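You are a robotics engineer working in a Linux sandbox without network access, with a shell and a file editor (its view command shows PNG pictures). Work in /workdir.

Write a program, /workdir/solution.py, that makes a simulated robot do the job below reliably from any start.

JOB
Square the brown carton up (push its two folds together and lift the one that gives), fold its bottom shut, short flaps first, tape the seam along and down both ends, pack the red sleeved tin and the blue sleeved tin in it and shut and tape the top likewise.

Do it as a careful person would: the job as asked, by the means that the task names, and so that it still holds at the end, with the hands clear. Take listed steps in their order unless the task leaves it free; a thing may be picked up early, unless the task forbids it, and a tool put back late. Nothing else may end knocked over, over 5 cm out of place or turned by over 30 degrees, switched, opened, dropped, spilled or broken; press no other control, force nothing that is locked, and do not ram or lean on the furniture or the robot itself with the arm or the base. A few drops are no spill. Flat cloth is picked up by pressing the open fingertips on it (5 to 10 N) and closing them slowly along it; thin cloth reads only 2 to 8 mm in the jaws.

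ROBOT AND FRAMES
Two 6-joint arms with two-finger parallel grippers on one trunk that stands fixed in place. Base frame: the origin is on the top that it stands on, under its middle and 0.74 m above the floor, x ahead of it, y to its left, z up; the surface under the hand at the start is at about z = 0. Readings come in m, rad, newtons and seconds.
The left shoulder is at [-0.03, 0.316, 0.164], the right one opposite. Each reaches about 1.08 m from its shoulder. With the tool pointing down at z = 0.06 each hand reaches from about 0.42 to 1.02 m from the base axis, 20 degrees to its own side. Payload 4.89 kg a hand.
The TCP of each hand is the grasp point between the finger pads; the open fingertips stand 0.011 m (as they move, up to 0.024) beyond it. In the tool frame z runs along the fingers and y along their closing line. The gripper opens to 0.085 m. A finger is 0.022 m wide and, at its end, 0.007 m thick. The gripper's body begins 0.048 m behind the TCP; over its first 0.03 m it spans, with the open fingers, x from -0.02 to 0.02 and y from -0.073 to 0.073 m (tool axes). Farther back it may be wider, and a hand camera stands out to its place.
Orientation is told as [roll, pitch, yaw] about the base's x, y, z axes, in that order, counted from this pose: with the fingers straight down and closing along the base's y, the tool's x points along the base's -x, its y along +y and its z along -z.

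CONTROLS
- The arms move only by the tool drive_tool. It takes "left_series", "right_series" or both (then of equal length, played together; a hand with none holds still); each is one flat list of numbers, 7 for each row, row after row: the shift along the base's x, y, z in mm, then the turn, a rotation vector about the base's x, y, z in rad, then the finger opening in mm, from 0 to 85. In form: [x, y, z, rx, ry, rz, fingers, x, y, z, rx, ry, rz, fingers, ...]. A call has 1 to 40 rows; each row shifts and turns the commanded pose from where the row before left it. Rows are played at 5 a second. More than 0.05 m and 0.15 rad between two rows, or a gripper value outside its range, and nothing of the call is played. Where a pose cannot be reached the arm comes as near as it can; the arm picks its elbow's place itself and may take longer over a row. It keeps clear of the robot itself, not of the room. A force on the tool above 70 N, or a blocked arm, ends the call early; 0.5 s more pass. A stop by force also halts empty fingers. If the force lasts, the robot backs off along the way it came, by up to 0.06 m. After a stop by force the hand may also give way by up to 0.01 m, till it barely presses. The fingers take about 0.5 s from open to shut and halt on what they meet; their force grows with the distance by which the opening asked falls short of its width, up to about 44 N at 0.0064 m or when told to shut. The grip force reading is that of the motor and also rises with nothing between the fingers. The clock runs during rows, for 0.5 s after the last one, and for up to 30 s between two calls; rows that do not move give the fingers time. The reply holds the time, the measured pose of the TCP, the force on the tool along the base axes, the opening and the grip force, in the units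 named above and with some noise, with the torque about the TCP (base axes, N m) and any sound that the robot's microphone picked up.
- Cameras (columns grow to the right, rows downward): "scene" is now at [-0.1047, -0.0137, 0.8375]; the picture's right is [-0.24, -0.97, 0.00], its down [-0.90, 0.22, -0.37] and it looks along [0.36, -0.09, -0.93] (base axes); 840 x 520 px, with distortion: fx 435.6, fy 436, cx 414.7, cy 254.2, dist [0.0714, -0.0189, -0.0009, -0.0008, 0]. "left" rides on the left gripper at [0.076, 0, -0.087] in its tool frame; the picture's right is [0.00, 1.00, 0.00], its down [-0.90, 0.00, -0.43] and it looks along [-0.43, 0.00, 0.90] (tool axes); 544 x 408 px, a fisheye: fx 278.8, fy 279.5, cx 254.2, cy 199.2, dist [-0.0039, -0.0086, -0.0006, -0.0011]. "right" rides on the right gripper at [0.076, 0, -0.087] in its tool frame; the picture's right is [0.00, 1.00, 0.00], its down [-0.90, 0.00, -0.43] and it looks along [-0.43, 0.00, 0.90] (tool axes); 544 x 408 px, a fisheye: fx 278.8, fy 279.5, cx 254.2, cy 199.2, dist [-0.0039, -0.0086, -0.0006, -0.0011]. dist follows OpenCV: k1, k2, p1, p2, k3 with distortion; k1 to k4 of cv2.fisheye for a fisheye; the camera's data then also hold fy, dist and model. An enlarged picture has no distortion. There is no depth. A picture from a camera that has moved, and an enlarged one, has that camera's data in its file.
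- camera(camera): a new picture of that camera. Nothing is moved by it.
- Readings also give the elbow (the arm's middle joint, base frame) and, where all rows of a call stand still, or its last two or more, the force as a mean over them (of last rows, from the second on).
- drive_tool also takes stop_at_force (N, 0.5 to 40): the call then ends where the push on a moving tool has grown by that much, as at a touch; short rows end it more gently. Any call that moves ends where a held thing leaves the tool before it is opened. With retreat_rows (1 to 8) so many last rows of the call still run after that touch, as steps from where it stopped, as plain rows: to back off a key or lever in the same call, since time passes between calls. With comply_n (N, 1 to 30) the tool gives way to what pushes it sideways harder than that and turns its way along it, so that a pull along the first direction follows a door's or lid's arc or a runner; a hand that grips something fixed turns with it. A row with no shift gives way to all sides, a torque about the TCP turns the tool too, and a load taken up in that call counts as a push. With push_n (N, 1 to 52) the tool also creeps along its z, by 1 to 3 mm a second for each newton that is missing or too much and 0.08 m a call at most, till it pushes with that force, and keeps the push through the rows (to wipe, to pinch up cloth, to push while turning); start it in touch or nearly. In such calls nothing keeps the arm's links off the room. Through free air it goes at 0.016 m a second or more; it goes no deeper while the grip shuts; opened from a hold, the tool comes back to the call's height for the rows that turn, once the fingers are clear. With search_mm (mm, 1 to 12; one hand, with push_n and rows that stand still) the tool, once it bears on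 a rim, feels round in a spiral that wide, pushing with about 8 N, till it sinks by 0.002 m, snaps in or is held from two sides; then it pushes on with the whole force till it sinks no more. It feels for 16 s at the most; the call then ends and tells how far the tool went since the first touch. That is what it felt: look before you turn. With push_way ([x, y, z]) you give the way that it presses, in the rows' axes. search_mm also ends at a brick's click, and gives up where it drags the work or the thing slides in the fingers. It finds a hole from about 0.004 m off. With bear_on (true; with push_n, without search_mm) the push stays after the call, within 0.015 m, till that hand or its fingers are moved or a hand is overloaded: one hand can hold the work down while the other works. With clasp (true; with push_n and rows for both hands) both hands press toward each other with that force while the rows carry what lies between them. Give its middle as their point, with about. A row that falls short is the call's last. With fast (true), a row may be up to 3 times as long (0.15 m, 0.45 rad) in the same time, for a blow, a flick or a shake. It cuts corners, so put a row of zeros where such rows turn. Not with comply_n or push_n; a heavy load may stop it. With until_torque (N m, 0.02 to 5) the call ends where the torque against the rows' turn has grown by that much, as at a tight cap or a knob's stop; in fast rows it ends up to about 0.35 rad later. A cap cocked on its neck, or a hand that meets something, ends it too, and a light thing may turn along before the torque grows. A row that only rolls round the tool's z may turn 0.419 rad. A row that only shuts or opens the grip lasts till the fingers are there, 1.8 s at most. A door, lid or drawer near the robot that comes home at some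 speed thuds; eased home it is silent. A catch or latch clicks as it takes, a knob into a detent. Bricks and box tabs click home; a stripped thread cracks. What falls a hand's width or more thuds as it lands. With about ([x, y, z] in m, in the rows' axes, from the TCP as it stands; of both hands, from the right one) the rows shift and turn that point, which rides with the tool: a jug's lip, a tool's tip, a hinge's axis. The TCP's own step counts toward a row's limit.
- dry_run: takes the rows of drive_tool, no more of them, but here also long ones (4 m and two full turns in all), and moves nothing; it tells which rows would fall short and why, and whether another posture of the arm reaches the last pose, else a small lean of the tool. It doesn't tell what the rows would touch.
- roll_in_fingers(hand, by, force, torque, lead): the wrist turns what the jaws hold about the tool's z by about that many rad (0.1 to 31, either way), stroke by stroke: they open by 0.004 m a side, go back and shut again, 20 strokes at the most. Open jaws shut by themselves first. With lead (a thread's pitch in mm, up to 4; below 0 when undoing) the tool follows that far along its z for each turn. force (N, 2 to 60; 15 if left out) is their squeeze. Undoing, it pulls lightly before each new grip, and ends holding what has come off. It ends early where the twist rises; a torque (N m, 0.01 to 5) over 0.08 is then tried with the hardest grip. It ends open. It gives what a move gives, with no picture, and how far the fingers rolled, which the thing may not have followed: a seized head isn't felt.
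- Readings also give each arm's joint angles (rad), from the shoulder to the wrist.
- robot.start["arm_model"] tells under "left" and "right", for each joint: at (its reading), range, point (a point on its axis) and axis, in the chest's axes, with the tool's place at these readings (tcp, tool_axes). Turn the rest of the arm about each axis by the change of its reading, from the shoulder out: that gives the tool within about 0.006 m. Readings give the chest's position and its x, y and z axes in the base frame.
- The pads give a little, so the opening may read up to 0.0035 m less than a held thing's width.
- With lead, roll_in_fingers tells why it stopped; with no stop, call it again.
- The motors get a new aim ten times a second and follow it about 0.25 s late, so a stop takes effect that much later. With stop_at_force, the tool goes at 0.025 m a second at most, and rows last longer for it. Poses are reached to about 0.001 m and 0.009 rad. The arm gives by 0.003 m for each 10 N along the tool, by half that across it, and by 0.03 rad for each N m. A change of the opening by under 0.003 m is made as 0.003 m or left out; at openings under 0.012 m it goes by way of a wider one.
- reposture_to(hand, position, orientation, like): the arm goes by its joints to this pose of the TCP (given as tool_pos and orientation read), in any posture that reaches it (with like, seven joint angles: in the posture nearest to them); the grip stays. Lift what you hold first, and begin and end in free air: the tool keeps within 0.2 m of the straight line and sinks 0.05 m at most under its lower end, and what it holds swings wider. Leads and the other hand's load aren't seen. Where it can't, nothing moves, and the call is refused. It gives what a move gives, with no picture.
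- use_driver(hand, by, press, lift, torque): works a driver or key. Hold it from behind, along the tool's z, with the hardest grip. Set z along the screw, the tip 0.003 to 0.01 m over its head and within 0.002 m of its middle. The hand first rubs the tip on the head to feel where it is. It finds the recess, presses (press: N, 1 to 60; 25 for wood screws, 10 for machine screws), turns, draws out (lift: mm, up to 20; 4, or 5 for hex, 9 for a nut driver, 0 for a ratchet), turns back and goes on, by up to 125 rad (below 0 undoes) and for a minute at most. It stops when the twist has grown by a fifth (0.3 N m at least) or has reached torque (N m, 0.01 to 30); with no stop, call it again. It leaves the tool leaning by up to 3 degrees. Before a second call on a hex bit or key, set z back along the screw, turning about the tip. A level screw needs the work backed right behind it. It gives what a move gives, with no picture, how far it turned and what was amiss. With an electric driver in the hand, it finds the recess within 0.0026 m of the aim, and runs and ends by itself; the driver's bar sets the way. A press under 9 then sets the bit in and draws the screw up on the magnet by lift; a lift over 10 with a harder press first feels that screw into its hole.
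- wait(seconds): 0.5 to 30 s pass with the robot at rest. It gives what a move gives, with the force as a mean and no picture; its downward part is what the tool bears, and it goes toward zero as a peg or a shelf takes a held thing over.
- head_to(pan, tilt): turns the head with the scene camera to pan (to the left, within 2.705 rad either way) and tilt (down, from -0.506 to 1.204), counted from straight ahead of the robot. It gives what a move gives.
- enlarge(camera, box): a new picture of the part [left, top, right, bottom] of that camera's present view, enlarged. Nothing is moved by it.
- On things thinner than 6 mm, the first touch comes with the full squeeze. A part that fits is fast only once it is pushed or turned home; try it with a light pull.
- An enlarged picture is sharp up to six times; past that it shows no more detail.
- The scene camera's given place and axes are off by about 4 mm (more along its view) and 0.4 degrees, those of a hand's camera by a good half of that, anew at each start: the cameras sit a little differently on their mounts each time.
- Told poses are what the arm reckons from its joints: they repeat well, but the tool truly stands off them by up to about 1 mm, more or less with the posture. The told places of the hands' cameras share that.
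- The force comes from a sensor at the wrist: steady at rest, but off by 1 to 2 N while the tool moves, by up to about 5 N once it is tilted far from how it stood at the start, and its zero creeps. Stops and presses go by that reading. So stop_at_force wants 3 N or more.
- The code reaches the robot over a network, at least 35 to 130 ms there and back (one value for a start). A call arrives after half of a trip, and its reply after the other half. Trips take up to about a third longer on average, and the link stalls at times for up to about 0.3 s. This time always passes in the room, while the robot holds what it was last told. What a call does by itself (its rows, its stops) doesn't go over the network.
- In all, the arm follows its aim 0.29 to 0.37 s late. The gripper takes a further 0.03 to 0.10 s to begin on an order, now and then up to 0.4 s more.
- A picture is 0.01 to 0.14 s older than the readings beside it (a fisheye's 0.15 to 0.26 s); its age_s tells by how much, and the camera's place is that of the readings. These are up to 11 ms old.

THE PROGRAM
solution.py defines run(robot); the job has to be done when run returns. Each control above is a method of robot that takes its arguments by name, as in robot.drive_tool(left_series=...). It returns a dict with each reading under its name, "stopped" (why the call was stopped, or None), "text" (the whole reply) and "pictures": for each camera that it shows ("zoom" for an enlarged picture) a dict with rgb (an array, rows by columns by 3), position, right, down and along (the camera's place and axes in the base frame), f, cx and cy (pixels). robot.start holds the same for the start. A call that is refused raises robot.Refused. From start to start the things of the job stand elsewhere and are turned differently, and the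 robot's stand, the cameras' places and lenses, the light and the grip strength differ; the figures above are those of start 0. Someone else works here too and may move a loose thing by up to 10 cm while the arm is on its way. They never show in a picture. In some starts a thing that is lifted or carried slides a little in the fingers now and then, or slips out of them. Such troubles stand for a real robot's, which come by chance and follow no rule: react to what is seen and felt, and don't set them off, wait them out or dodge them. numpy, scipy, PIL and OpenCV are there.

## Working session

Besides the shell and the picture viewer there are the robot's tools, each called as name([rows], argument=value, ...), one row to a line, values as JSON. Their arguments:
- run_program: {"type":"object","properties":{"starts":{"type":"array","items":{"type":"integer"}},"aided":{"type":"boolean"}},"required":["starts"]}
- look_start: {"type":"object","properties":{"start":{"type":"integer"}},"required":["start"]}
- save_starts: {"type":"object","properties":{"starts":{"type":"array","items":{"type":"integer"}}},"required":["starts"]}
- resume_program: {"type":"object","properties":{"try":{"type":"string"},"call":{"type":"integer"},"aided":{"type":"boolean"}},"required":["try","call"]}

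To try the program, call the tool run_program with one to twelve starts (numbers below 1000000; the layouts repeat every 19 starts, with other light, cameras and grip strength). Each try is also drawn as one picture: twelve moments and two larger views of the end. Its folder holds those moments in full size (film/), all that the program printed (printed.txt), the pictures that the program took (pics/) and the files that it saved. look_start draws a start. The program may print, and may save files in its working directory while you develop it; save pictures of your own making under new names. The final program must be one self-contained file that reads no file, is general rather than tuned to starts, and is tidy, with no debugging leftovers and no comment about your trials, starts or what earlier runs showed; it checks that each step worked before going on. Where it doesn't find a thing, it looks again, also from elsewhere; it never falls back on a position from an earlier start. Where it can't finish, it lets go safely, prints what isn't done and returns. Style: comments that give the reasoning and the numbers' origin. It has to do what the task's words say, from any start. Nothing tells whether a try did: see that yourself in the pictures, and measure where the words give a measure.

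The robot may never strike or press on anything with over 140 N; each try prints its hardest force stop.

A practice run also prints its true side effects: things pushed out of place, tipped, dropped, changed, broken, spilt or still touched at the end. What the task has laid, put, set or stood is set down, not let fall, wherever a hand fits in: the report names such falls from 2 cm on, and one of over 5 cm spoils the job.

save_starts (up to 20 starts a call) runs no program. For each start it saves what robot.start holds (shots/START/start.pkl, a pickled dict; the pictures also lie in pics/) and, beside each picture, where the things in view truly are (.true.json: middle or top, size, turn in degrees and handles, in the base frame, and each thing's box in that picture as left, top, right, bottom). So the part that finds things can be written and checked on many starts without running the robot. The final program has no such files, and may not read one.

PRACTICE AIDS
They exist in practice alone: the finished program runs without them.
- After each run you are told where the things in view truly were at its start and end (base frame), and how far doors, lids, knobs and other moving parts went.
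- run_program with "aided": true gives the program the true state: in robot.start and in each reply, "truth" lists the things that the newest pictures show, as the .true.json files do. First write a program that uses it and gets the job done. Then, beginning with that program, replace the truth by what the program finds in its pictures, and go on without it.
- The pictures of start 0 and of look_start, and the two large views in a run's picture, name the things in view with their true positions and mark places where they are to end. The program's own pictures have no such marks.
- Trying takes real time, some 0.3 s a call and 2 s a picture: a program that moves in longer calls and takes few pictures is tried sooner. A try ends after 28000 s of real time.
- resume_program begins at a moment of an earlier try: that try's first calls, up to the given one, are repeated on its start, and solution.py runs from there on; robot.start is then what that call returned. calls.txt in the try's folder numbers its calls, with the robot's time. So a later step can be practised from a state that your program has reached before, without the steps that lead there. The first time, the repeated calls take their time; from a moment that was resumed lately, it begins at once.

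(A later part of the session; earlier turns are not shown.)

run_program(starts=[115,116,118,119,120,121,122,123,132,133,138,146], aided=true)

```text
start 115: the program ran to its end; ended at 1189 s after 428 calls; force stops 0; side effects: none; picture: runs/074_start115/film.png
truly, at the start (base frame, m): brown carton middle [0.305, 0.1, 0.002], turned -83.0 degrees; red sleeved tin middle [0.218, 0.287, 0.021], turned -137.0 degrees; brown carton inside top [0.261, 0.094, 0.079], turned -83.0 degrees; blue sleeved tin middle [0.439, 0.297, 0.021], turned -126.0 degrees; leaflet middle [0.578, -0.007, 0.133], turned -95.0 degrees; brown carton left top flap middle [0.386, 0.135, 0.008], turned to 0.0 degrees (shut 90.0, open 0.0); brown carton front top flap middle [0.393, 0.111, 0.002], turned to 0.0 degrees (shut 90.0, open 0.0); brown carton back top flap middle [0.411, -0.038, 0.011], turned to 0.0 degrees (shut 90.0, open 0.0); leaflet middle [0.597, 0.75, 0.133], turned -90.0 degrees; brown carton left wall middle [0.302, 0.125, 0.008], turned to 2.0 degrees (shut 90.0, open 0.0); brown carton back wall middle [0.323, -0.049, 0.011], turned to 178.0 degrees (shut 90.0, open 0.0); flat strap middle [0.466, 0.75, 0.015], turned -90.0 degrees; flat strap middle [0.418, 0.75, 0.015], turned -90.0 degrees; brown carton left bottom flap middle [0.218, 0.114, 0.008], turned to 0.0 degrees (shut 90.0, open 0.0); brown carton front bottom flap middle [0.217, 0.089, 0.002], turned to 0.0 degrees (shut 90.0, open 0.0); brown carton back bottom flap middle [0.235, -0.06, 0.011], turned to 0.0 degrees (shut 90.0, open 0.0)
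truly, at the end (base frame, m): brown carton middle [0.258, 0.062, 0.052], turned 40.0 degrees
truly, parts that move: brown carton left top flap turns from 90 (shut) to 0 (open) degrees: 0 at the start, 0 to 114.9 on the way, 90 at the end; brown carton front top flap turns from 90 (shut) to 0 (open) degrees: 0 at the start, 0 to 90.3 on the way, 90.3 at the end; brown carton back top flap turns from 90 (shut) to 0 (open) degrees: 0 at the start, 0 to 90.3 on the way, 90.3 at the end; brown carton left wall turns from 90 (shut) to 0 (open) degrees: 2 at the start, 2 to 135 on the way, 89.8 at the end; brown carton back wall turns from 90 (shut) to 0 (open) degrees: 178 at the start, 45 to 178 on the way, 90.2 at the end; brown carton left bottom flap turns from 90 (shut) to 0 (open) degrees: 0 at the start, 0 to 116.6 on the way, 89.7 at the end; brown carton front bottom flap turns from 90 (shut) to 0 (open) degrees: 0 at the start, -8.8 to 90.3 on the way, 90 at the end; brown carton back bottom flap turns from 90 (shut) to 0 (open) degrees: 0 at the start, -6.1 to 90.3 on the way, 90 at the end
Letting go and looking again: the gun has slid in the fingers.
done
steps 11@285 12@318 13@415 real 1645

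start 116: the program ran to its end; ended at 13 s after 3 calls; force stops 0; side effects: none; picture: runs/074_start116/film.png
truly, at the start (base frame, m): brown carton middle [0.166, -0.641, 0.002], turned -44.0 degrees; red sleeved tin middle [0.213, -0.409, 0.021], turned -15.0 degrees; brown carton inside top [0.135, -0.673, 0.079], turned -44.0 degrees; blue sleeved tin middle [0.483, -0.457, 0.021], turned -83.0 degrees; brown carton back bottom flap middle [0.212, -0.809, 0.011], turned to 0.0 degrees (shut 90.0, open 0.0); brown carton front bottom flap middle [0.104, -0.704, 0.002], turned to 0.0 degrees (shut 90.0, open 0.0); brown carton left bottom flap middle [0.089, -0.684, 0.008], turned to 0.0 degrees (shut 90.0, open 0.0); brown carton back wall middle [0.274, -0.745, 0.011], turned to 178.0 degrees (shut 90.0, open 0.0); flat strap middle [0.418, 0.05, 0.015], turned -90.0 degrees; brown carton left wall middle [0.148, -0.623, 0.008], turned to 2.0 degrees (shut 90.0, open 0.0); tack pin middle [0.324, -0.205, 0.025], turned -90.0 degrees; flat strap middle [0.466, 0.05, 0.015], turned -90.0 degrees; leaflet middle [0.597, 0.05, 0.133], turned -90.0 degrees; tack pin middle [0.281, -0.205, 0.025], turned -90.0 degrees; red tape gun middle [0.268, -0.961, 0.029], turned 17.0 degrees; tack pin middle [0.324, -0.25, 0.025], turned -90.0 degrees
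truly, at the end (base frame, m): brown carton middle [0.166, -0.641, 0.002], turned -44.0 degrees; red sleeved tin middle [0.213, -0.409, 0.021], turned -15.0 degrees; brown carton inside top [0.135, -0.673, 0.079], turned -44.0 degrees; blue sleeved tin middle [0.483, -0.457, 0.021], turned -83.0 degrees; brown carton back bottom flap middle [0.212, -0.809, 0.011], turned to 0.0 degrees (shut 90.0, open 0.0); brown carton left bottom flap middle [0.089, -0.684, 0.008], turned to 0.0 degrees (shut 90.0, open 0.0); brown carton front bottom flap middle [0.104, -0.704, 0.002], turned to 0.0 degrees (shut 90.0, open 0.0); brown carton back wall middle [0.274, -0.745, 0.011], turned to 178.0 degrees (shut 90.0, open 0.0); brown carton left wall middle [0.148, -0.623, 0.008], turned to 2.0 degrees (shut 90.0, open 0.0)
truly, parts that move: brown carton back bottom flap turns from 90 (shut) to 0 (open) degrees: 0 at the start, 0 to 0 on the way, 0 at the end; brown carton front bottom flap turns from 90 (shut) to 0 (open) degrees: 0 at the start, 0 to 0 on the way, 0 at the end; brown carton left bottom flap turns from 90 (shut) to 0 (open) degrees: 0 at the start, 0 to 0 on the way, 0 at the end; brown carton back wall turns from 90 (shut) to 0 (open) degrees: 178 at the start, 178 to 178 on the way, 178 at the end; brown carton left wall turns from 90 (shut) to 0 (open) degrees: 2 at the start, 2 to 2 on the way, 2 at the end
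GAVE UP in 0 survey : no free way [('survey', 1982), ('survey', 1235), ('calibrate', 1175), ('clear_view', 1157), ('fold_back', 608), ('way_to', 571), ('find_path', 217)]
steps 0@0 real 56

start 118: the program ran to its end; ended at 652 s after 258 calls; force stops 0; side effects: none; picture: runs/074_start118/film.png
truly, at the start (base frame, m): brown carton middle [0.212, -0.233, 0.002], turned -58.0 degrees; red sleeved tin middle [0.155, -0.039, 0.021], turned 139.0 degrees; blue sleeved tin middle [0.411, -0.003, 0.021], turned -76.0 degrees; leaflet middle [0.572, -0.31, 0.133], turned -89.0 degrees; red tape gun middle [0.258, -0.601, 0.029], turned 30.0 degrees; round pie tin middle [0.615, 0.005, 0.023], turned -90.0 degrees; brown carton right top flap middle [0.376, -0.338, 0.004], turned to -0.0 degrees (shut 90.0, open 0.0); brown carton right wall middle [0.303, -0.383, 0.004], turned to 2.0 degrees (shut 90.0, open 0.0); brown carton back top flap middle [0.366, -0.314, 0.011], turned to 0.0 degrees (shut 90.0, open 0.0); brown carton back wall middle [0.29, -0.361, 0.011], turned to 178.0 degrees (shut 90.0, open 0.0); round pie tin middle [0.62, -0.7, 0.023], turned -90.0 degrees; round pie tin middle [0.62, 0.13, 0.023], turned -90.0 degrees; brown carton right bottom flap middle [0.231, -0.427, 0.004], turned to -0.0 degrees (shut 90.0, open 0.0); end handle middle [0.425, 0.107, 0.009], turned -90.0 degrees; brown carton back bottom flap middle [0.215, -0.408, 0.011], turned to 0.0 degrees (shut 90.0, open 0.0); end handle middle [0.425, 0.182, 0.009], turned -90.0 degrees
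truly, at the end (base frame, m): brown carton middle [0.242, -0.044, 0.127], turned -129.0 degrees; red sleeved tin middle [0.091, 0.111, 0.021], turned 90.0 degrees; brown carton inside top [0.301, -0.093, 0.171], turned -129.0 degrees; blue sleeved tin middle [0.501, 0.003, 0.021], turned 0.0 degrees; brown carton back bottom flap middle [0.334, -0.126, 0.2], turned to 52.8 degrees (shut 90.0, open 0.0); brown carton right bottom flap middle [0.26, -0.145, 0.174], turned to 88.4 degrees (shut 90.0, open 0.0); brown carton right wall middle [0.235, -0.173, 0.127], turned to 88.2 degrees (shut 90.0, open 0.0); brown carton front bottom flap middle [0.265, -0.064, 0.2], turned to 52.6 degrees (shut 90.0, open 0.0)
truly, parts that move: brown carton right top flap turns from 90 (shut) to 0 (open) degrees: -0 at the start, -0 to -0 on the way, -0 at the end; brown carton right wall turns from 90 (shut) to 0 (open) degrees: 2 at the start, 2 to 135 on the way, 88.2 at the end; brown carton back top flap turns from 90 (shut) to 0 (open) degrees: 0 at the start, -1.5 to 2.2 on the way, -1.3 at the end; brown carton back wall turns from 90 (shut) to 0 (open) degrees: 178 at the start, 45 to 178 on the way, 91.8 at the end; brown carton right bottom flap turns from 90 (shut) to 0 (open) degrees: -0 at the start, -0 to 117.3 on the way, 88.4 at the end; brown carton back bottom flap turns from 90 (shut) to 0 (open) degrees: 0 at the start, -0.4 to 90.3 on the way, 52.8 at the end; brown carton left top flap turns from 90 (shut) to 0 (open) degrees: 0 at the start, 0 to 0 on the way, 0 at the end; brown carton front top flap turns from 90 (shut) to 0 (open) degrees: 0 at the start, -0.3 to 1.8 on the way, 1.6 at the end
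Letting go and looking again: the gun has slid in the fingers.
Letting go and looking again: a move was stopped (stopped in row 6 (left hand): the held thing left the tool; the commanded pose is now the measured one).
Letting go and looking again: the right arm has no room to work on the gun.
Letting go and looking again: the right arm has no room to work on the gun.
Letting go and looking again: the right arm has no room to work on the gun.
Letting go and looking again: the right arm has no room to work on the gun.
Letting go and looking again: the right arm has no room to work on the gun.
Letting go and looking again: the right arm has no room to work on the gun.
Letting go and looking again: the left arm has no room to work on the gun.
Letting go and looking again: the left arm has no room to work on the gun.
Letting go and looking again: the left arm has no room to work on the gun.
Letting go and looking again: the left arm has no room to work on the gun.
GAVE UP in 6 tape the bottom : it did not work in 6 tries [('accomplish', 2336)]
steps 4@76 5@113 6@145 real 1102

start 119: the program ran to its end; ended at 1468 s after 531 calls; force stops 0; side effects: none; picture: runs/074_start119/film.png
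truly, at the start (base frame, m): brown carton middle [0.309, -0.267, 0.002], turned -92.0 degrees; red sleeved tin middle [0.299, -0.048, 0.021], turned 4.0 degrees; brown carton inside top [0.265, -0.265, 0.079], turned -92.0 degrees; blue sleeved tin middle [0.429, 0.0, 0.021], turned -70.0 degrees; leaflet middle [0.532, -0.359, 0.133], turned -91.0 degrees; brown carton back top flap middle [0.392, -0.42, 0.011], turned to 0.0 degrees (shut 90.0, open 0.0); brown carton back wall middle [0.303, -0.417, 0.011], turned to 178.0 degrees (shut 90.0, open 0.0); round pie tin middle [0.615, 0.005, 0.023], turned -90.0 degrees; end handle middle [0.425, 0.107, 0.009], turned -90.0 degrees; thumb nut middle [0.324, 0.095, 0.018], turned -90.0 degrees; brown carton front top flap middle [0.398, -0.271, 0.002], turned to 0.0 degrees (shut 90.0, open 0.0); red tape gun middle [0.229, -0.578, 0.029], turned -5.0 degrees; brown carton left top flap middle [0.395, -0.245, 0.008], turned to 0.0 degrees (shut 90.0, open 0.0); brown carton back bottom flap middle [0.214, -0.413, 0.011], turned to 0.0 degrees (shut 90.0, open 0.0); tack pin middle [0.324, 0.15, 0.025], turned -90.0 degrees; round pie tin middle [0.62, 0.13, 0.023], turned -90.0 degrees
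truly, at the end (base frame, m): brown carton middle [0.305, -0.034, 0.052], turned 56.0 degrees
truly, parts that move: brown carton back top flap turns from 90 (shut) to 0 (open) degrees: 0 at the start, -5.7 to 90.3 on the way, 90.2 at the end; brown carton back wall turns from 90 (shut) to 0 (open) degrees: 178 at the start, 45.8 to 178 on the way, 91.3 at the end; brown carton front top flap turns from 90 (shut) to 0 (open) degrees: 0 at the start, -5.7 to 90.3 on the way, 90.3 at the end; brown carton left top flap turns from 90 (shut) to 0 (open) degrees: 0 at the start, 0 to 115.5 on the way, 90 at the end; brown carton back bottom flap turns from 90 (shut) to 0 (open) degrees: 0 at the start, -8.3 to 90.3 on the way, 89.9 at the end; brown carton left wall turns from 90 (shut) to 0 (open) degrees: 2 at the start, 2 to 134.2 on the way, 88.7 at the end; brown carton left bottom flap turns from 90 (shut) to 0 (open) degrees: 0 at the start, 0 to 117 on the way, 89.7 at the end; brown carton front bottom flap turns from 90 (shut) to 0 (open) degrees: 0 at the start, -2.8 to 90.3 on the way, 90 at the end
Letting go and looking again: the gun does not show in the fingers.
done
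steps 11@415 12@450 13@516 real 2043

start 120: the program ran to its end; ended at 26 s after 7 calls; force stops 0; side effects: none; picture: runs/074_start120/film.png
truly, at the start (base frame, m): brown carton middle [0.086, -0.244, 0.002], turned -7.0 degrees; red sleeved tin middle [0.2, -0.065, 0.021], turned 18.0 degrees; brown carton inside top [0.081, -0.289, 0.079], turned -7.0 degrees; blue sleeved tin middle [0.432, -0.045, 0.021], turned 35.0 degrees; end handle middle [0.375, 0.057, 0.009], turned -90.0 degrees; thumb nut middle [0.274, 0.045, 0.018], turned -90.0 degrees; tack pin middle [0.274, 0.1, 0.025], turned -90.0 degrees; thumb nut middle [0.231, 0.045, 0.018], turned -90.0 degrees; round pie tin middle [0.565, -0.045, 0.023], turned -90.0 degrees; brown carton back top flap middle [0.245, -0.173, 0.011], turned to 0.0 degrees (shut 90.0, open 0.0); tack pin middle [0.231, 0.1, 0.025], turned -90.0 degrees; end handle middle [0.375, 0.132, 0.009], turned -90.0 degrees; tack pin middle [0.274, 0.145, 0.025], turned -90.0 degrees; thumb nut middle [0.188, 0.045, 0.018], turned -90.0 degrees; red tape gun middle [0.193, -0.611, 0.029], turned 26.0 degrees; tack pin middle [0.188, 0.1, 0.025], turned -90.0 degrees
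truly, at the end (base frame, m): brown carton middle [0.086, -0.244, 0.002], turned -7.0 degrees; red sleeved tin middle [0.2, -0.065, 0.021], turned 18.0 degrees; brown carton inside top [0.081, -0.289, 0.079], turned -7.0 degrees; blue sleeved tin middle [0.432, -0.045, 0.021], turned 35.0 degrees
truly, parts that move: brown carton back top flap turns from 90 (shut) to 0 (open) degrees: 0 at the start, 0 to 0 on the way, 0 at the end
GAVE UP in 1 plan : no room to tape the box [('choose_sites', 1989), ('taping_site', 1513), ('best', 1438)]
steps 0@0 1@6 real 102

start 121: the program ran to its end; ended at 1217 s after 429 calls; force stops 0; side effects: none; picture: runs/074_start121/film.png
truly, at the start (base frame, m): brown carton middle [0.333, -0.222, 0.002], turned -128.0 degrees; red sleeved tin middle [0.107, -0.09, 0.021], turned -79.0 degrees; brown carton inside top [0.298, -0.195, 0.079], turned -128.0 degrees; blue sleeved tin middle [0.416, -0.023, 0.021], turned -165.0 degrees; leaflet middle [0.586, -0.37, 0.133], turned -91.0 degrees; round pie tin middle [0.62, -0.7, 0.023], turned -90.0 degrees; end handle middle [0.425, 0.107, 0.009], turned -90.0 degrees; round pie tin middle [0.615, 0.005, 0.023], turned -90.0 degrees; thumb nut middle [0.324, 0.095, 0.018], turned -90.0 degrees; tack pin middle [0.324, 0.15, 0.025], turned -90.0 degrees; round pie tin middle [0.62, 0.13, 0.023], turned -90.0 degrees; end handle middle [0.425, 0.182, 0.009], turned -90.0 degrees; thumb nut middle [0.281, 0.095, 0.018], turned -90.0 degrees; tack pin middle [0.324, 0.195, 0.025], turned -90.0 degrees; tack pin middle [0.281, 0.15, 0.025], turned -90.0 degrees; brown carton back top flap middle [0.312, -0.395, 0.011], turned to 0.0 degrees (shut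 90.0, open 0.0)
truly, at the end (base frame, m): brown carton middle [0.281, -0.013, 0.052], turned 42.0 degrees; brown carton inside top [0.333, -0.07, 0.008], turned 42.0 degrees
truly, parts that move: brown carton back top flap turns from 90 (shut) to 0 (open) degrees: 0 at the start, -5.4 to 90.3 on the way, 90.3 at the end; brown carton left bottom flap turns from 90 (shut) to 0 (open) degrees: 0 at the start, 0 to 117.2 on the way, 89.7 at the end; brown carton left wall turns from 90 (shut) to 0 (open) degrees: 2 at the start, 2 to 134.6 on the way, 90 at the end; brown carton front bottom flap turns from 90 (shut) to 0 (open) degrees: 0 at the start, 0 to 90.3 on the way, 90 at the end; brown carton left top flap turns from 90 (shut) to 0 (open) degrees: 0 at the start, 0 to 115.2 on the way, 90 at the end; brown carton back bottom flap turns from 90 (shut) to 0 (open) degrees: 0 at the start, 0 to 90.3 on the way, 90 at the end; brown carton back wall turns from 90 (shut) to 0 (open) degrees: 178 at the start, 45.4 to 178 on the way, 90 at the end; brown carton front top flap turns from 90 (shut) to 0 (open) degrees: 0 at the start, -5.8 to 90.3 on the way, 90.3 at the end
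done
steps 11@316 12@348 13@416 real 1665

start 122: the program ran to its end; ended at 1185 s after 423 calls; force stops 0; side effects: none; picture: runs/074_start122/film.png
truly, at the start (base frame, m): brown carton middle [0.235, -0.269, 0.002], turned -87.0 degrees; red sleeved tin middle [0.125, -0.041, 0.021], turned -175.0 degrees; brown carton inside top [0.19, -0.271, 0.079], turned -87.0 degrees; blue sleeved tin middle [0.311, -0.03, 0.021], turned 39.0 degrees; round pie tin middle [0.615, 0.005, 0.023], turned -90.0 degrees; end handle middle [0.425, 0.107, 0.009], turned -90.0 degrees; thumb nut middle [0.324, 0.095, 0.018], turned -90.0 degrees; tack pin middle [0.324, 0.15, 0.025], turned -90.0 degrees; round pie tin middle [0.62, 0.13, 0.023], turned -90.0 degrees; end handle middle [0.425, 0.182, 0.009], turned -90.0 degrees; red tape gun middle [0.234, -0.621, 0.029], turned 30.0 degrees; thumb nut middle [0.281, 0.095, 0.018], turned -90.0 degrees; tack pin middle [0.281, 0.15, 0.025], turned -90.0 degrees; tack pin middle [0.324, 0.195, 0.025], turned -90.0 degrees; thumb nut middle [0.238, 0.095, 0.018], turned -90.0 degrees; tack pin middle [0.281, 0.195, 0.025], turned -90.0 degrees
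truly, at the end (base frame, m): brown carton middle [0.244, -0.047, 0.052], turned 54.0 degrees; brown carton inside top [0.306, -0.092, 0.008], turned 54.0 degrees
truly, parts that move: brown carton left top flap turns from 90 (shut) to 0 (open) degrees: 0 at the start, 0 to 115.5 on the way, 90 at the end; brown carton left wall turns from 90 (shut) to 0 (open) degrees: 2 at the start, 2 to 135 on the way, 89.3 at the end; brown carton left bottom flap turns from 90 (shut) to 0 (open) degrees: 0 at the start, 0 to 115.9 on the way, 89.7 at the end; brown carton front bottom flap turns from 90 (shut) to 0 (open) degrees: 0 at the start, -1.5 to 90.3 on the way, 90 at the end; brown carton front top flap turns from 90 (shut) to 0 (open) degrees: 0 at the start, -5.7 to 90.3 on the way, 90.3 at the end; brown carton back wall turns from 90 (shut) to 0 (open) degrees: 178 at the start, 45 to 178 on the way, 90.7 at the end; brown carton back bottom flap turns from 90 (shut) to 0 (open) degrees: 0 at the start, -1.5 to 90.3 on the way, 90 at the end; brown carton back top flap turns from 90 (shut) to 0 (open) degrees: 0 at the start, -5.3 to 90.3 on the way, 90.3 at the end
done
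steps 11@309 12@340 13@408 real 1742

start 123: the program ran to its end; ended at 1110 s after 403 calls; force stops 0; side effects: none; picture: runs/074_start123/film.png
truly, at the start (base frame, m): brown carton middle [0.322, -0.069, 0.002], turned -99.0 degrees; red sleeved tin middle [0.17, 0.149, 0.021], turned -48.0 degrees; brown carton inside top [0.278, -0.062, 0.079], turned -99.0 degrees; blue sleeved tin middle [0.371, 0.124, 0.021], turned -124.0 degrees; round pie tin middle [0.615, 0.205, 0.023], turned -90.0 degrees; round pie tin middle [0.62, 0.33, 0.023], turned -90.0 degrees; leaflet middle [0.587, -0.078, 0.133], turned -91.0 degrees; end handle middle [0.425, 0.307, 0.009], turned -90.0 degrees; end handle middle [0.425, 0.382, 0.009], turned -90.0 degrees; thumb nut middle [0.324, 0.295, 0.018], turned -90.0 degrees; tack pin middle [0.324, 0.35, 0.025], turned -90.0 degrees; tack pin middle [0.324, 0.395, 0.025], turned -90.0 degrees; brown carton back top flap middle [0.387, -0.231, 0.011], turned to 0.0 degrees (shut 90.0, open 0.0); brown carton front top flap middle [0.41, -0.082, 0.002], turned to 0.0 degrees (shut 90.0, open 0.0); brown carton left top flap middle [0.41, -0.057, 0.008], turned to 0.0 degrees (shut 90.0, open 0.0); thumb nut middle [0.281, 0.295, 0.018], turned -90.0 degrees
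truly, at the end (base frame, m): brown carton middle [0.242, 0.054, 0.052], turned 43.0 degrees
truly, parts that move: brown carton back top flap turns from 90 (shut) to 0 (open) degrees: 0 at the start, -0.1 to 90.3 on the way, 90.3 at the end; brown carton front top flap turns from 90 (shut) to 0 (open) degrees: 0 at the start, -0.2 to 90.3 on the way, 90.3 at the end; brown carton left top flap turns from 90 (shut) to 0 (open) degrees: 0 at the start, 0 to 114.4 on the way, 90 at the end; brown carton left wall turns from 90 (shut) to 0 (open) degrees: 2 at the start, 2 to 135 on the way, 89.7 at the end; brown carton left bottom flap turns from 90 (shut) to 0 (open) degrees: 0 at the start, 0 to 117.2 on the way, 89.7 at the end; brown carton front bottom flap turns from 90 (shut) to 0 (open) degrees: 0 at the start, -8.7 to 90.3 on the way, 90 at the end; brown carton back wall turns from 90 (shut) to 0 (open) degrees: 178 at the start, 45 to 178 on the way, 90.3 at the end; brown carton back bottom flap turns from 90 (shut) to 0 (open) degrees: 0 at the start, -5.8 to 90.3 on the way, 90 at the end
done
steps 11@286 12@319 13@389 real 1632

start 132: the program ran to its end; ended at 1385 s after 497 calls; force stops 0; side effects: none; picture: runs/074_start132/film.png
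truly, at the start (base frame, m): brown carton middle [0.204, -0.159, 0.002], turned -62.0 degrees; red sleeved tin middle [0.142, 0.051, 0.021], turned -167.0 degrees; brown carton inside top [0.164, -0.18, 0.079], turned -62.0 degrees; blue sleeved tin middle [0.454, -0.025, 0.021], turned -129.0 degrees; round pie tin middle [0.615, 0.105, 0.023], turned -90.0 degrees; round pie tin middle [0.62, 0.23, 0.023], turned -90.0 degrees; round pie tin middle [0.62, -0.6, 0.023], turned -90.0 degrees; end handle middle [0.425, 0.207, 0.009], turned -90.0 degrees; leaflet middle [0.525, -0.321, 0.133], turned -92.0 degrees; end handle middle [0.425, 0.282, 0.009], turned -90.0 degrees; red tape gun middle [0.249, -0.548, 0.029], turned 2.0 degrees; thumb nut middle [0.324, 0.195, 0.018], turned -90.0 degrees; tack pin middle [0.324, 0.25, 0.025], turned -90.0 degrees; thumb nut middle [0.281, 0.195, 0.018], turned -90.0 degrees; tack pin middle [0.324, 0.295, 0.025], turned -90.0 degrees
truly, at the end (base frame, m): brown carton middle [0.241, 0.052, 0.052], turned 43.0 degrees
truly, parts that move: brown carton front top flap turns from 90 (shut) to 0 (open) degrees: 0 at the start, -0.2 to 90.3 on the way, 90.3 at the end; brown carton left top flap turns from 90 (shut) to 0 (open) degrees: 0 at the start, 0 to 115.7 on the way, 90 at the end; brown carton back top flap turns from 90 (shut) to 0 (open) degrees: -0 at the start, -0 to 90.3 on the way, 90.3 at the end; brown carton right top flap turns from 90 (shut) to 0 (open) degrees: -0 at the start, -0 to 115.9 on the way, 90 at the end; brown carton left wall turns from 90 (shut) to 0 (open) degrees: 2 at the start, 2 to 135 on the way, 89.6 at the end; brown carton left bottom flap turns from 90 (shut) to 0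 (open) degrees: 0 at the start, 0 to 117.7 on the way, 89.7 at the end; brown carton front bottom flap turns from 90 (shut) to 0 (open) degrees: 0 at the start, -0.2 to 90.3 on the way, 90 at the end; brown carton back wall turns from 90 (shut) to 0 (open) degrees: 178 at the start, 45 to 178 on the way, 90.4 at the end
Letting go and looking again: a move was stopped (stopped in row 17 (left hand): the held thing left the tool; the commanded pose is now the measured one).
Letting go and looking again: a move was stopped (stopped in row 8 (left hand): the force on the tool changed by as much as was asked; the commanded pose now lies on the row's line, as far along as the tool got).
done
steps 11@389 12@421 13@482 real 2004

start 133: the program ran to its end; ended at 1317 s after 460 calls; force stops 0; side effects: none; picture: runs/074_start133/film.png
truly, at the start (base frame, m): brown carton middle [0.188, -0.232, 0.002], turned -116.0 degrees; red sleeved tin middle [0.139, 0.017, 0.021], turned -73.0 degrees; brown carton inside top [0.148, -0.212, 0.079], turned -116.0 degrees; blue sleeved tin middle [0.326, 0.025, 0.021], turned -56.0 degrees; round pie tin middle [0.565, 0.055, 0.023], turned -90.0 degrees; round pie tin middle [0.57, -0.65, 0.023], turned -90.0 degrees; leaflet middle [0.551, -0.326, 0.133], turned -90.0 degrees; red tape gun middle [0.21, -0.597, 0.029], turned -13.0 degrees; end handle middle [0.375, 0.157, 0.009], turned -90.0 degrees; round pie tin middle [0.57, 0.18, 0.023], turned -90.0 degrees; thumb nut middle [0.274, 0.145, 0.018], turned -90.0 degrees; end handle middle [0.375, 0.232, 0.009], turned -90.0 degrees; tack pin middle [0.274, 0.2, 0.025], turned -90.0 degrees; brown carton back top flap middle [0.202, -0.405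, 0.011], turned to 0.0 degrees (shut 90.0, open 0.0); thumb nut middle [0.231, 0.145, 0.018], turned -90.0 degrees; brown carton left top flap middle [0.276, -0.247, 0.008], turned to 0.0 degrees (shut 90.0, open 0.0)
truly, at the end (base frame, m): brown carton middle [0.25, 0.04, 0.052], turned 44.0 degrees
truly, parts that move: brown carton back top flap turns from 90 (shut) to 0 (open) degrees: 0 at the start, -4 to 90.3 on the way, 90.3 at the end; brown carton left top flap turns from 90 (shut) to 0 (open) degrees: 0 at the start, 0 to 114.6 on the way, 90 at the end; brown carton left bottom flap turns from 90 (shut) to 0 (open) degrees: 0 at the start, 0 to 118.5 on the way, 89.7 at the end; brown carton front bottom flap turns from 90 (shut) to 0 (open) degrees: 0 at the start, -0.1 to 90.3 on the way, 90 at the end; brown carton left wall turns from 90 (shut) to 0 (open) degrees: 2 at the start, 2 to 134.8 on the way, 89.3 at the end; brown carton back wall turns from 90 (shut) to 0 (open) degrees: 178 at the start, 45.2 to 178 on the way, 90.7 at the end; brown carton front top flap turns from 90 (shut) to 0 (open) degrees: 0 at the start, -5.2 to 90.3 on the way, 90.3 at the end; brown carton back bottom flap turns from 90 (shut) to 0 (open) degrees: 0 at the start, 0 to 90.3 on the way, 90 at the end
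Letting go and looking again: the carton is not where it was.
Letting go and looking again: the carton is not where it was.
done
steps 11@346 12@376 13@445 real 1913

start 138: the program ran to its end; ended at 1480 s after 556 calls; force stops 0; side effects: none; picture: runs/074_start138/film.png
truly, at the start (base frame, m): brown carton middle [0.309, -0.267, 0.002], turned -92.0 degrees; red sleeved tin middle [0.299, -0.048, 0.021], turned 4.0 degrees; brown carton inside top [0.265, -0.265, 0.079], turned -92.0 degrees; blue sleeved tin middle [0.429, 0.0, 0.021], turned -70.0 degrees; leaflet middle [0.532, -0.359, 0.133], turned -91.0 degrees; round pie tin middle [0.615, 0.005, 0.023], turned -90.0 degrees; brown carton back top flap middle [0.392, -0.42, 0.011], turned to 0.0 degrees (shut 90.0, open 0.0); end handle middle [0.425, 0.107, 0.009], turned -90.0 degrees; brown carton left top flap middle [0.395, -0.245, 0.008], turned to 0.0 degrees (shut 90.0, open 0.0); thumb nut middle [0.324, 0.095, 0.018], turned -90.0 degrees; brown carton back wall middle [0.303, -0.417, 0.011], turned to 178.0 degrees (shut 90.0, open 0.0); brown carton front top flap middle [0.398, -0.271, 0.002], turned to 0.0 degrees (shut 90.0, open 0.0); red tape gun middle [0.229, -0.578, 0.029], turned -5.0 degrees; thumb nut middle [0.281, 0.095, 0.018], turned -90.0 degrees; brown carton left wall middle [0.31, -0.242, 0.008], turned to 2.0 degrees (shut 90.0, open 0.0); tack pin middle [0.324, 0.15, 0.025], turned -90.0 degrees
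truly, at the end (base frame, m): brown carton middle [0.303, -0.03, 0.053], turned 54.0 degrees; red sleeved tin middle [0.421, -0.074, 0.028], turned 145.0 degrees; blue sleeved tin middle [0.328, -0.091, 0.028], turned 147.0 degrees
truly, parts that move: brown carton back top flap turns from 90 (shut) to 0 (open) degrees: 0 at the start, -5.3 to 90.3 on the way, 52.6 at the end; brown carton left top flap turns from 90 (shut) to 0 (open) degrees: 0 at the start, 0 to 115.1 on the way, 87.9 at the end; brown carton back wall turns from 90 (shut) to 0 (open) degrees: 178 at the start, 45 to 178 on the way, 91.2 at the end; brown carton front top flap turns from 90 (shut) to 0 (open) degrees: 0 at the start, -5.8 to 90.3 on the way, 51.3 at the end; brown carton left wall turns from 90 (shut) to 0 (open) degrees: 2 at the start, 2 to 135 on the way, 88.8 at the end; brown carton left bottom flap turns from 90 (shut) to 0 (open) degrees: 0 at the start, 0 to 116.3 on the way, 89.7 at the end; brown carton front bottom flap turns from 90 (shut) to 0 (open) degrees: 0 at the start, -0.9 to 90.3 on the way, 89.8 at the end; brown carton back bottom flap turns from 90 (shut) to 0 (open) degrees: 0 at the start, -7.2 to 90.3 on the way, 89.8 at the end
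Letting go and looking again: the gun has slid in the fingers.
Letting go and looking again: the gun does not show in the fingers.
Letting go and looking again: the right hand found nothing to press on.
Letting go and looking again: a move was stopped (stopped in row 5 (left hand): the held thing left the tool; the commanded pose is now the measured one).
Letting go and looking again: the right arm has no room to work on the gun.
Letting go and looking again: the right arm has no room to work on the gun.
Letting go and looking again: the right arm has no room to work on the gun.
Letting go and looking again: the right arm has no room to work on the gun.
Letting go and looking again: the right arm has no room to work on the gun.
Letting go and looking again: the right arm has no room to work on the gun.
Letting go and looking again: the left arm has no room to work on the gun.
Letting go and looking again: the left arm has no room to work on the gun.
Letting go and looking again: the left arm has no room to work on the gun.
Letting go and looking again: the left arm has no room to work on the gun.
Letting go and looking again: the left arm has no room to work on the gun.
GAVE UP in 12 tape the top : it did not work in 6 tries [('accomplish', 2336)]
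steps 10@380 11@401 12@473 real 1978

start 146: the program ran to its end; ended at 1289 s after 455 calls; force stops 0; side effects: none; picture: runs/074_start146/film.png
truly, at the start (base frame, m): brown carton middle [0.281, -0.216, 0.002], turned -113.0 degrees; red sleeved tin middle [0.181, 0.02, 0.021], turned -172.0 degrees; brown carton inside top [0.24, -0.199, 0.079], turned -113.0 degrees; blue sleeved tin middle [0.428, 0.068, 0.021], turned 66.0 degrees; round pie tin middle [0.565, 0.055, 0.023], turned -90.0 degrees; leaflet middle [0.522, -0.263, 0.133], turned -98.0 degrees; brown carton back top flap middle [0.305, -0.389, 0.011], turned to 0.0 degrees (shut 90.0, open 0.0); round pie tin middle [0.57, 0.18, 0.023], turned -90.0 degrees; red tape gun middle [0.189, -0.587, 0.029], turned -9.0 degrees; brown carton back wall middle [0.223, -0.355, 0.011], turned to 178.0 degrees (shut 90.0, open 0.0); brown carton front top flap middle [0.363, -0.251, 0.002], turned to 0.0 degrees (shut 90.0, open 0.0); round pie tin middle [0.57, -0.65, 0.023], turned -90.0 degrees; brown carton left top flap middle [0.369, -0.226, 0.008], turned to 0.0 degrees (shut 90.0, open 0.0); end handle middle [0.375, 0.157, 0.009], turned -90.0 degrees; brown carton left wall middle [0.291, -0.193, 0.008], turned to 2.0 degrees (shut 90.0, open 0.0); brown carton back bottom flap middle [0.141, -0.32, 0.011], turned to 0.0 degrees (shut 90.0, open 0.0)
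truly, at the end (base frame, m): brown carton middle [0.249, 0.038, 0.052], turned 43.0 degrees
truly, parts that move: brown carton back top flap turns from 90 (shut) to 0 (open) degrees: 0 at the start, 0 to 90.3 on the way, 90.3 at the end; brown carton back wall turns from 90 (shut) to 0 (open) degrees: 178 at the start, 45 to 178 on the way, 91.2 at the end; brown carton front top flap turns from 90 (shut) to 0 (open) degrees: 0 at the start, -2.8 to 90.3 on the way, 90.3 at the end; brown carton left top flap turns from 90 (shut) to 0 (open) degrees: 0 at the start, 0 to 114.6 on the way, 90 at the end; brown carton left wall turns from 90 (shut) to 0 (open) degrees: 2 at the start, 2 to 135 on the way, 88.8 at the end; brown carton back bottom flap turns from 90 (shut) to 0 (open) degrees: 0 at the start, 0 to 90.3 on the way, 90 at the end; brown carton left bottom flap turns from 90 (shut) to 0 (open) degrees: 0 at the start, 0 to 118 on the way, 89.7 at the end; brown carton front bottom flap turns from 90 (shut) to 0 (open) degrees: 0 at the start, -0.1 to 90.3 on the way, 90 at the end
done
steps 11@339 12@370 13@440 real 1846
```

```bash
cd /workdir; for r in 074_start118 074_start138 074_start132; do echo == $r; grep -E '^(STEP|  )' runs/$r/log.txt | grep -vE 'roller|  find (red|blue|carton)|rooms|find_box' | awk '/STEP (6|12)/{p=1} /STEP (7|13)/{p=0} p' | cut -c1-230 | head -50; done
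```

```text
== 074_start118
STEP 6 tape the bottom real 795
  !!TROUBLE ('the gun has slid in the fingers',) tape:2240
  !!TROUBLE ('a move was stopped (stopped in row 5 (right hand): the held thing left the tool; the commanded pose is now the measured one)',) let_go:1886 withdraw:556 drive:522
  again gun (353 -395 -135.3) 0.58 was (357 -401 -135.9) true -
  again blue tin (503 2 91.4) 0.45 was (503 2 90.6) true (501 3 90.0)
  BOX (311 -104 -130.8) up-1 [69, 66, 54, 51] a89 err(-1 -3 0.2) bb=53 bw=92 fb=53 rb=88 rw=88
  !!TROUBLE ('a move was stopped (stopped in row 6 (left hand): the held thing left the tool; the commanded pose is now the measured one)',) tape:2233 _begin:2443 begin:595 travel:584 fold_back:610 drive:522
  again blue tin (502 2 90.1) 0.48 was (503 2 91.4) true (501 3 90.0)
  BOX (300 -96 -129.4) up-1 [69, 66, 54, 51] a89 err(-2 -3 -0.4) bb=53 fb=53 rb=88 rw=88
  find gun (57 86 18.1) 0.42 true -
  find gun (60 86 17.3) 0.39 true -
  find gun (60 88 22.6) 0.40 true -
  find gun (409 -202 -112.6) 0.60 true -
  !!TROUBLE ('the right arm has no room to work on the gun',) fetch_gun:1972 move_gun:1960 carrying:1445 choose_arm:469 choose:463
  find gun (407 -210 -114.4) 0.35 true -
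  again gun (407 -210 -114.5) 0.35 was (409 -202 -112.6) true -
  again blue tin (502 2 90.3) 0.48 was (502 2 90.1) true (501 3 90.0)
  BOX (300 -96 -129.4) up-1 [69, 66, 54, 51] a89 err(-1 -3 -0.4) bb=53 fb=53 rb=88 rw=88
  !!TROUBLE ('the right arm has no room to work on the gun',) fetch_gun:1972 move_gun:1960 carrying:1445 choose_arm:469 choose:463
  find gun (427 -267 123.8) 0.35 true -
  again gun (407 -211 -114.9) 0.35 was (409 -202 -112.6) true -
  again blue tin (502 3 90.1) 0.48 was (502 2 90.3) true (501 3 90.0)
  BOX (300 -96 -129.2) up-1 [69, 66, 57, 51] a89 err(-1 -3 -0.2) bb=53 fb=53 rb=88 rw=88
  !!TROUBLE ('the right arm has no room to work on the gun',) fetch_gun:1972 move_gun:1960 carrying:1445 choose_arm:469 choose:463
  find gun (407 -210 -114.7) 0.36 true -
  again gun (407 -210 -114.7) 0.36 was (409 -202 -112.6) true -
  again blue tin (502 3 89.5) 0.48 was (502 3 90.1) true (501 3 90.0)
  BOX (300 -96 -129.2) up-1 [69, 66, 57, 51] a89 err(-1 -3 -0.2) bb=53 fb=53 rb=88 rw=88
  !!TROUBLE ('the right arm has no room to work on the gun',) fetch_gun:1972 move_gun:1960 carrying:1445 choose_arm:469 choose:463
  find gun (427 -267 123.8) 0.35 true -
  again gun (408 -211 -115.4) 0.35 was (409 -202 -112.6) true -
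  again blue tin (502 3 90.2) 0.48 was (502 3 89.5) true (501 3 90.0)
  BOX (300 -96 -129.2) up-1 [69, 66, 57, 51] a89 err(-1 -3 -0.2) bb=53 fb=53 rb=88 rw=88
  !!TROUBLE ('the right arm has no room to work on the gun',) fetch_gun:1972 move_gun:1960 carrying:1445 choose_arm:469 choose:463
  find gun (411 -212 -126.8) 0.35 true -
  again gun (407 -212 -115.2) 0.35 was (409 -202 -112.6) true -
  again blue tin (502 3 90.0) 0.48 was (502 3 90.2) true (501 3 90.0)
  BOX (300 -96 -129.2) up-1 [69, 66, 57, 51] a89 err(-1 -3 -0.2) bb=53 fb=53 rb=88 rw=88
  !!TROUBLE ('the right arm has no room to work on the gun',) fetch_gun:1972 move_gun:1960 carrying:1445 choose_arm:469 choose:463
  find gun (406 -210 -114.1) 0.35 true -
  again gun (406 -210 -114.1) 0.35 was (409 -202 -112.6) true -
  again blue tin (502 3 89.9) 0.48 was (502 3 90.0) true (501 3 90.0)
  BOX (300 -96 -129.1) up-1 [69, 66, 57, 51] a89 err(-1 -3 -0.1) bb=53 fb=53 rb=88 rw=88
  !!TROUBLE ('the left arm has no room to work on the gun',) tape:2206 pick:1898 choose:463
  find gun (408 -210 -114.8) 0.35 true -
  again gun (408 -210 -114.8) 0.35 was (409 -202 -112.6) true -
  again blue tin (502 3 90.7) 0.48 was (502 3 89.9) true (501 3 90.0)
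  BOX (300 -96 -129.2) up-1 [69, 66, 57, 51] a89 err(-1 -3 -0.2) bb=53 fb=53 rb=88 rw=88
  !!TROUBLE ('the left arm has no room to work on the gun',) tape:2206 pick:1898 choose:463
  find gun (429 -267 124.8) 0.35 true -
== 074_start138
STEP 6 tape the bottom real 754
  !!TROUBLE ('the gun has slid in the fingers',) tape:2240
  !!TROUBLE ('a move was stopped (stopped in row 5 (right hand): the held thing left the tool; the commanded pose is now the measured one)',) let_go:1886 withdraw:556 drive:522
  again gun (185 -202 136.6) 0.66 was (179 -199 135.1) true -
  BOX (366 -82 -130.0) up-1 [69, 63, 51, 51] a90 err(-1 -2 0.0) bb=52 rb=87 rw=90
  !!TROUBLE ('the gun does not show in the fingers',) tape:2237 grip_on_gun:1264
  BOX (375 -78 -134.4) up-1 [69, 63, 51, 51] a90 err(-3 -4 -0.4) bb=53 rb=88 rw=88
  again gun (194 -205 137.7) 0.66 was (188 -204 136.4) true -
  BOX (375 -77 -133.8) up-1 [69, 63, 90, 90] a90 err(-3 -4 -0.8) bb=90 rb=90 rw=88
  TAPE (-1, 0) True
  TAPE (1,) True
STEP 12 tape the top real 1847
  !!TROUBLE ('a move was stopped (stopped in row 5 (left hand): the held thing left the tool; the commanded pose is now the measured one)',) tape:2233 _begin:2443 begin:595 travel:584 fold_back:610 drive:522
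  BOX (366 -74 54.7) up1 [66, 63, 54, 51] a90 err(0 2 0.7) 
  find gun (288 -217 144.3) 0.66 true -
  !!TROUBLE ('the right arm has no room to work on the gun',) fetch_gun:1972 move_gun:1960 carrying:1445 choose_arm:469 choose:463
  BOX (362 -79 54.6) up1 [66, 63, 54, 51] a90 err(-3 -4 0.6) 
  !!TROUBLE ('the right arm has no room to work on the gun',) fetch_gun:1972 move_gun:1960 carrying:1445 choose_arm:469 choose:463
  BOX (362 -80 54.3) up1 [66, 63, 54, 51] a90 err(-4 -5 0.3) 
  !!TROUBLE ('the right arm has no room to work on the gun',) fetch_gun:1972 move_gun:1960 carrying:1445 choose_arm:469 choose:463
  BOX (362 -79 54.7) up1 [66, 63, 54, 51] a90 err(-3 -4 0.7) 
  !!TROUBLE ('the right arm has no room to work on the gun',) fetch_gun:1972 move_gun:1960 carrying:1445 choose_arm:469 choose:463
  BOX (362 -79 54.6) up1 [66, 63, 54, 51] a90 err(-3 -4 0.6) 
  !!TROUBLE ('the right arm has no room to work on the gun',) fetch_gun:1972 move_gun:1960 carrying:1445 choose_arm:469 choose:463
  BOX (362 -78 54.1) up1 [66, 63, 54, 51] a90 err(-3 -3 0.1) 
  !!TROUBLE ('the right arm has no room to work on the gun',) fetch_gun:1972 move_gun:1960 carrying:1445 choose_arm:469 choose:463
  BOX (362 -79 54.5) up1 [66, 63, 54, 51] a90 err(-3 -4 0.5) 
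  !!TROUBLE ('the left arm has no room to work on the gun',) tape:2206 pick:1898 choose:463
  BOX (365 -74 55.1) up1 [66, 63, 54, 51] a90 err(0 1 1.1) 
  !!TROUBLE ('the left arm has no room to work on the gun',) tape:2206 pick:1898 choose:463
  BOX (362 -79 54.8) up1 [66, 63, 54, 51] a90 err(-3 -3 0.8) 
  !!TROUBLE ('the left arm has no room to work on the gun',) tape:2206 pick:1898 choose:463
  BOX (365 -74 55.1) up1 [66, 63, 54, 51] a90 err(0 1 1.1) 
  !!TROUBLE ('the left arm has no room to work on the gun',) tape:2206 pick:1898 choose:463
  BOX (362 -79 54.5) up1 [66, 63, 54, 51] a90 err(-3 -4 0.5) 
  !!TROUBLE ('the left arm has no room to work on the gun',) tape:2206 pick:1898 choose:463
  BOX (362 -80 54.4) up1 [66, 63, 54, 51] a90 err(-3 -5 0.4) 
  !!TROUBLE ('it did not work in 6 tries',) 
== 074_start132
STEP 6 tape the bottom real 768
  again blue tin (500 -8 130.8) 0.36 was (501 -10 135.3) true (502 -9 -45.0)
  BOX (285 -7 -136.1) up-1 [63, 66, 90, 90] a90 err(-1 -2 0.9) 
  TAPE (-1, 0) True
  TAPE (1,) True
STEP 12 tape the top real 1714
  BOX (292 -5 43.2) up1 [66, 66, 90, 90] a90 err(-2 -1 0.2) 
  TAPE (-1, 0) True
  TAPE (1,) True
```

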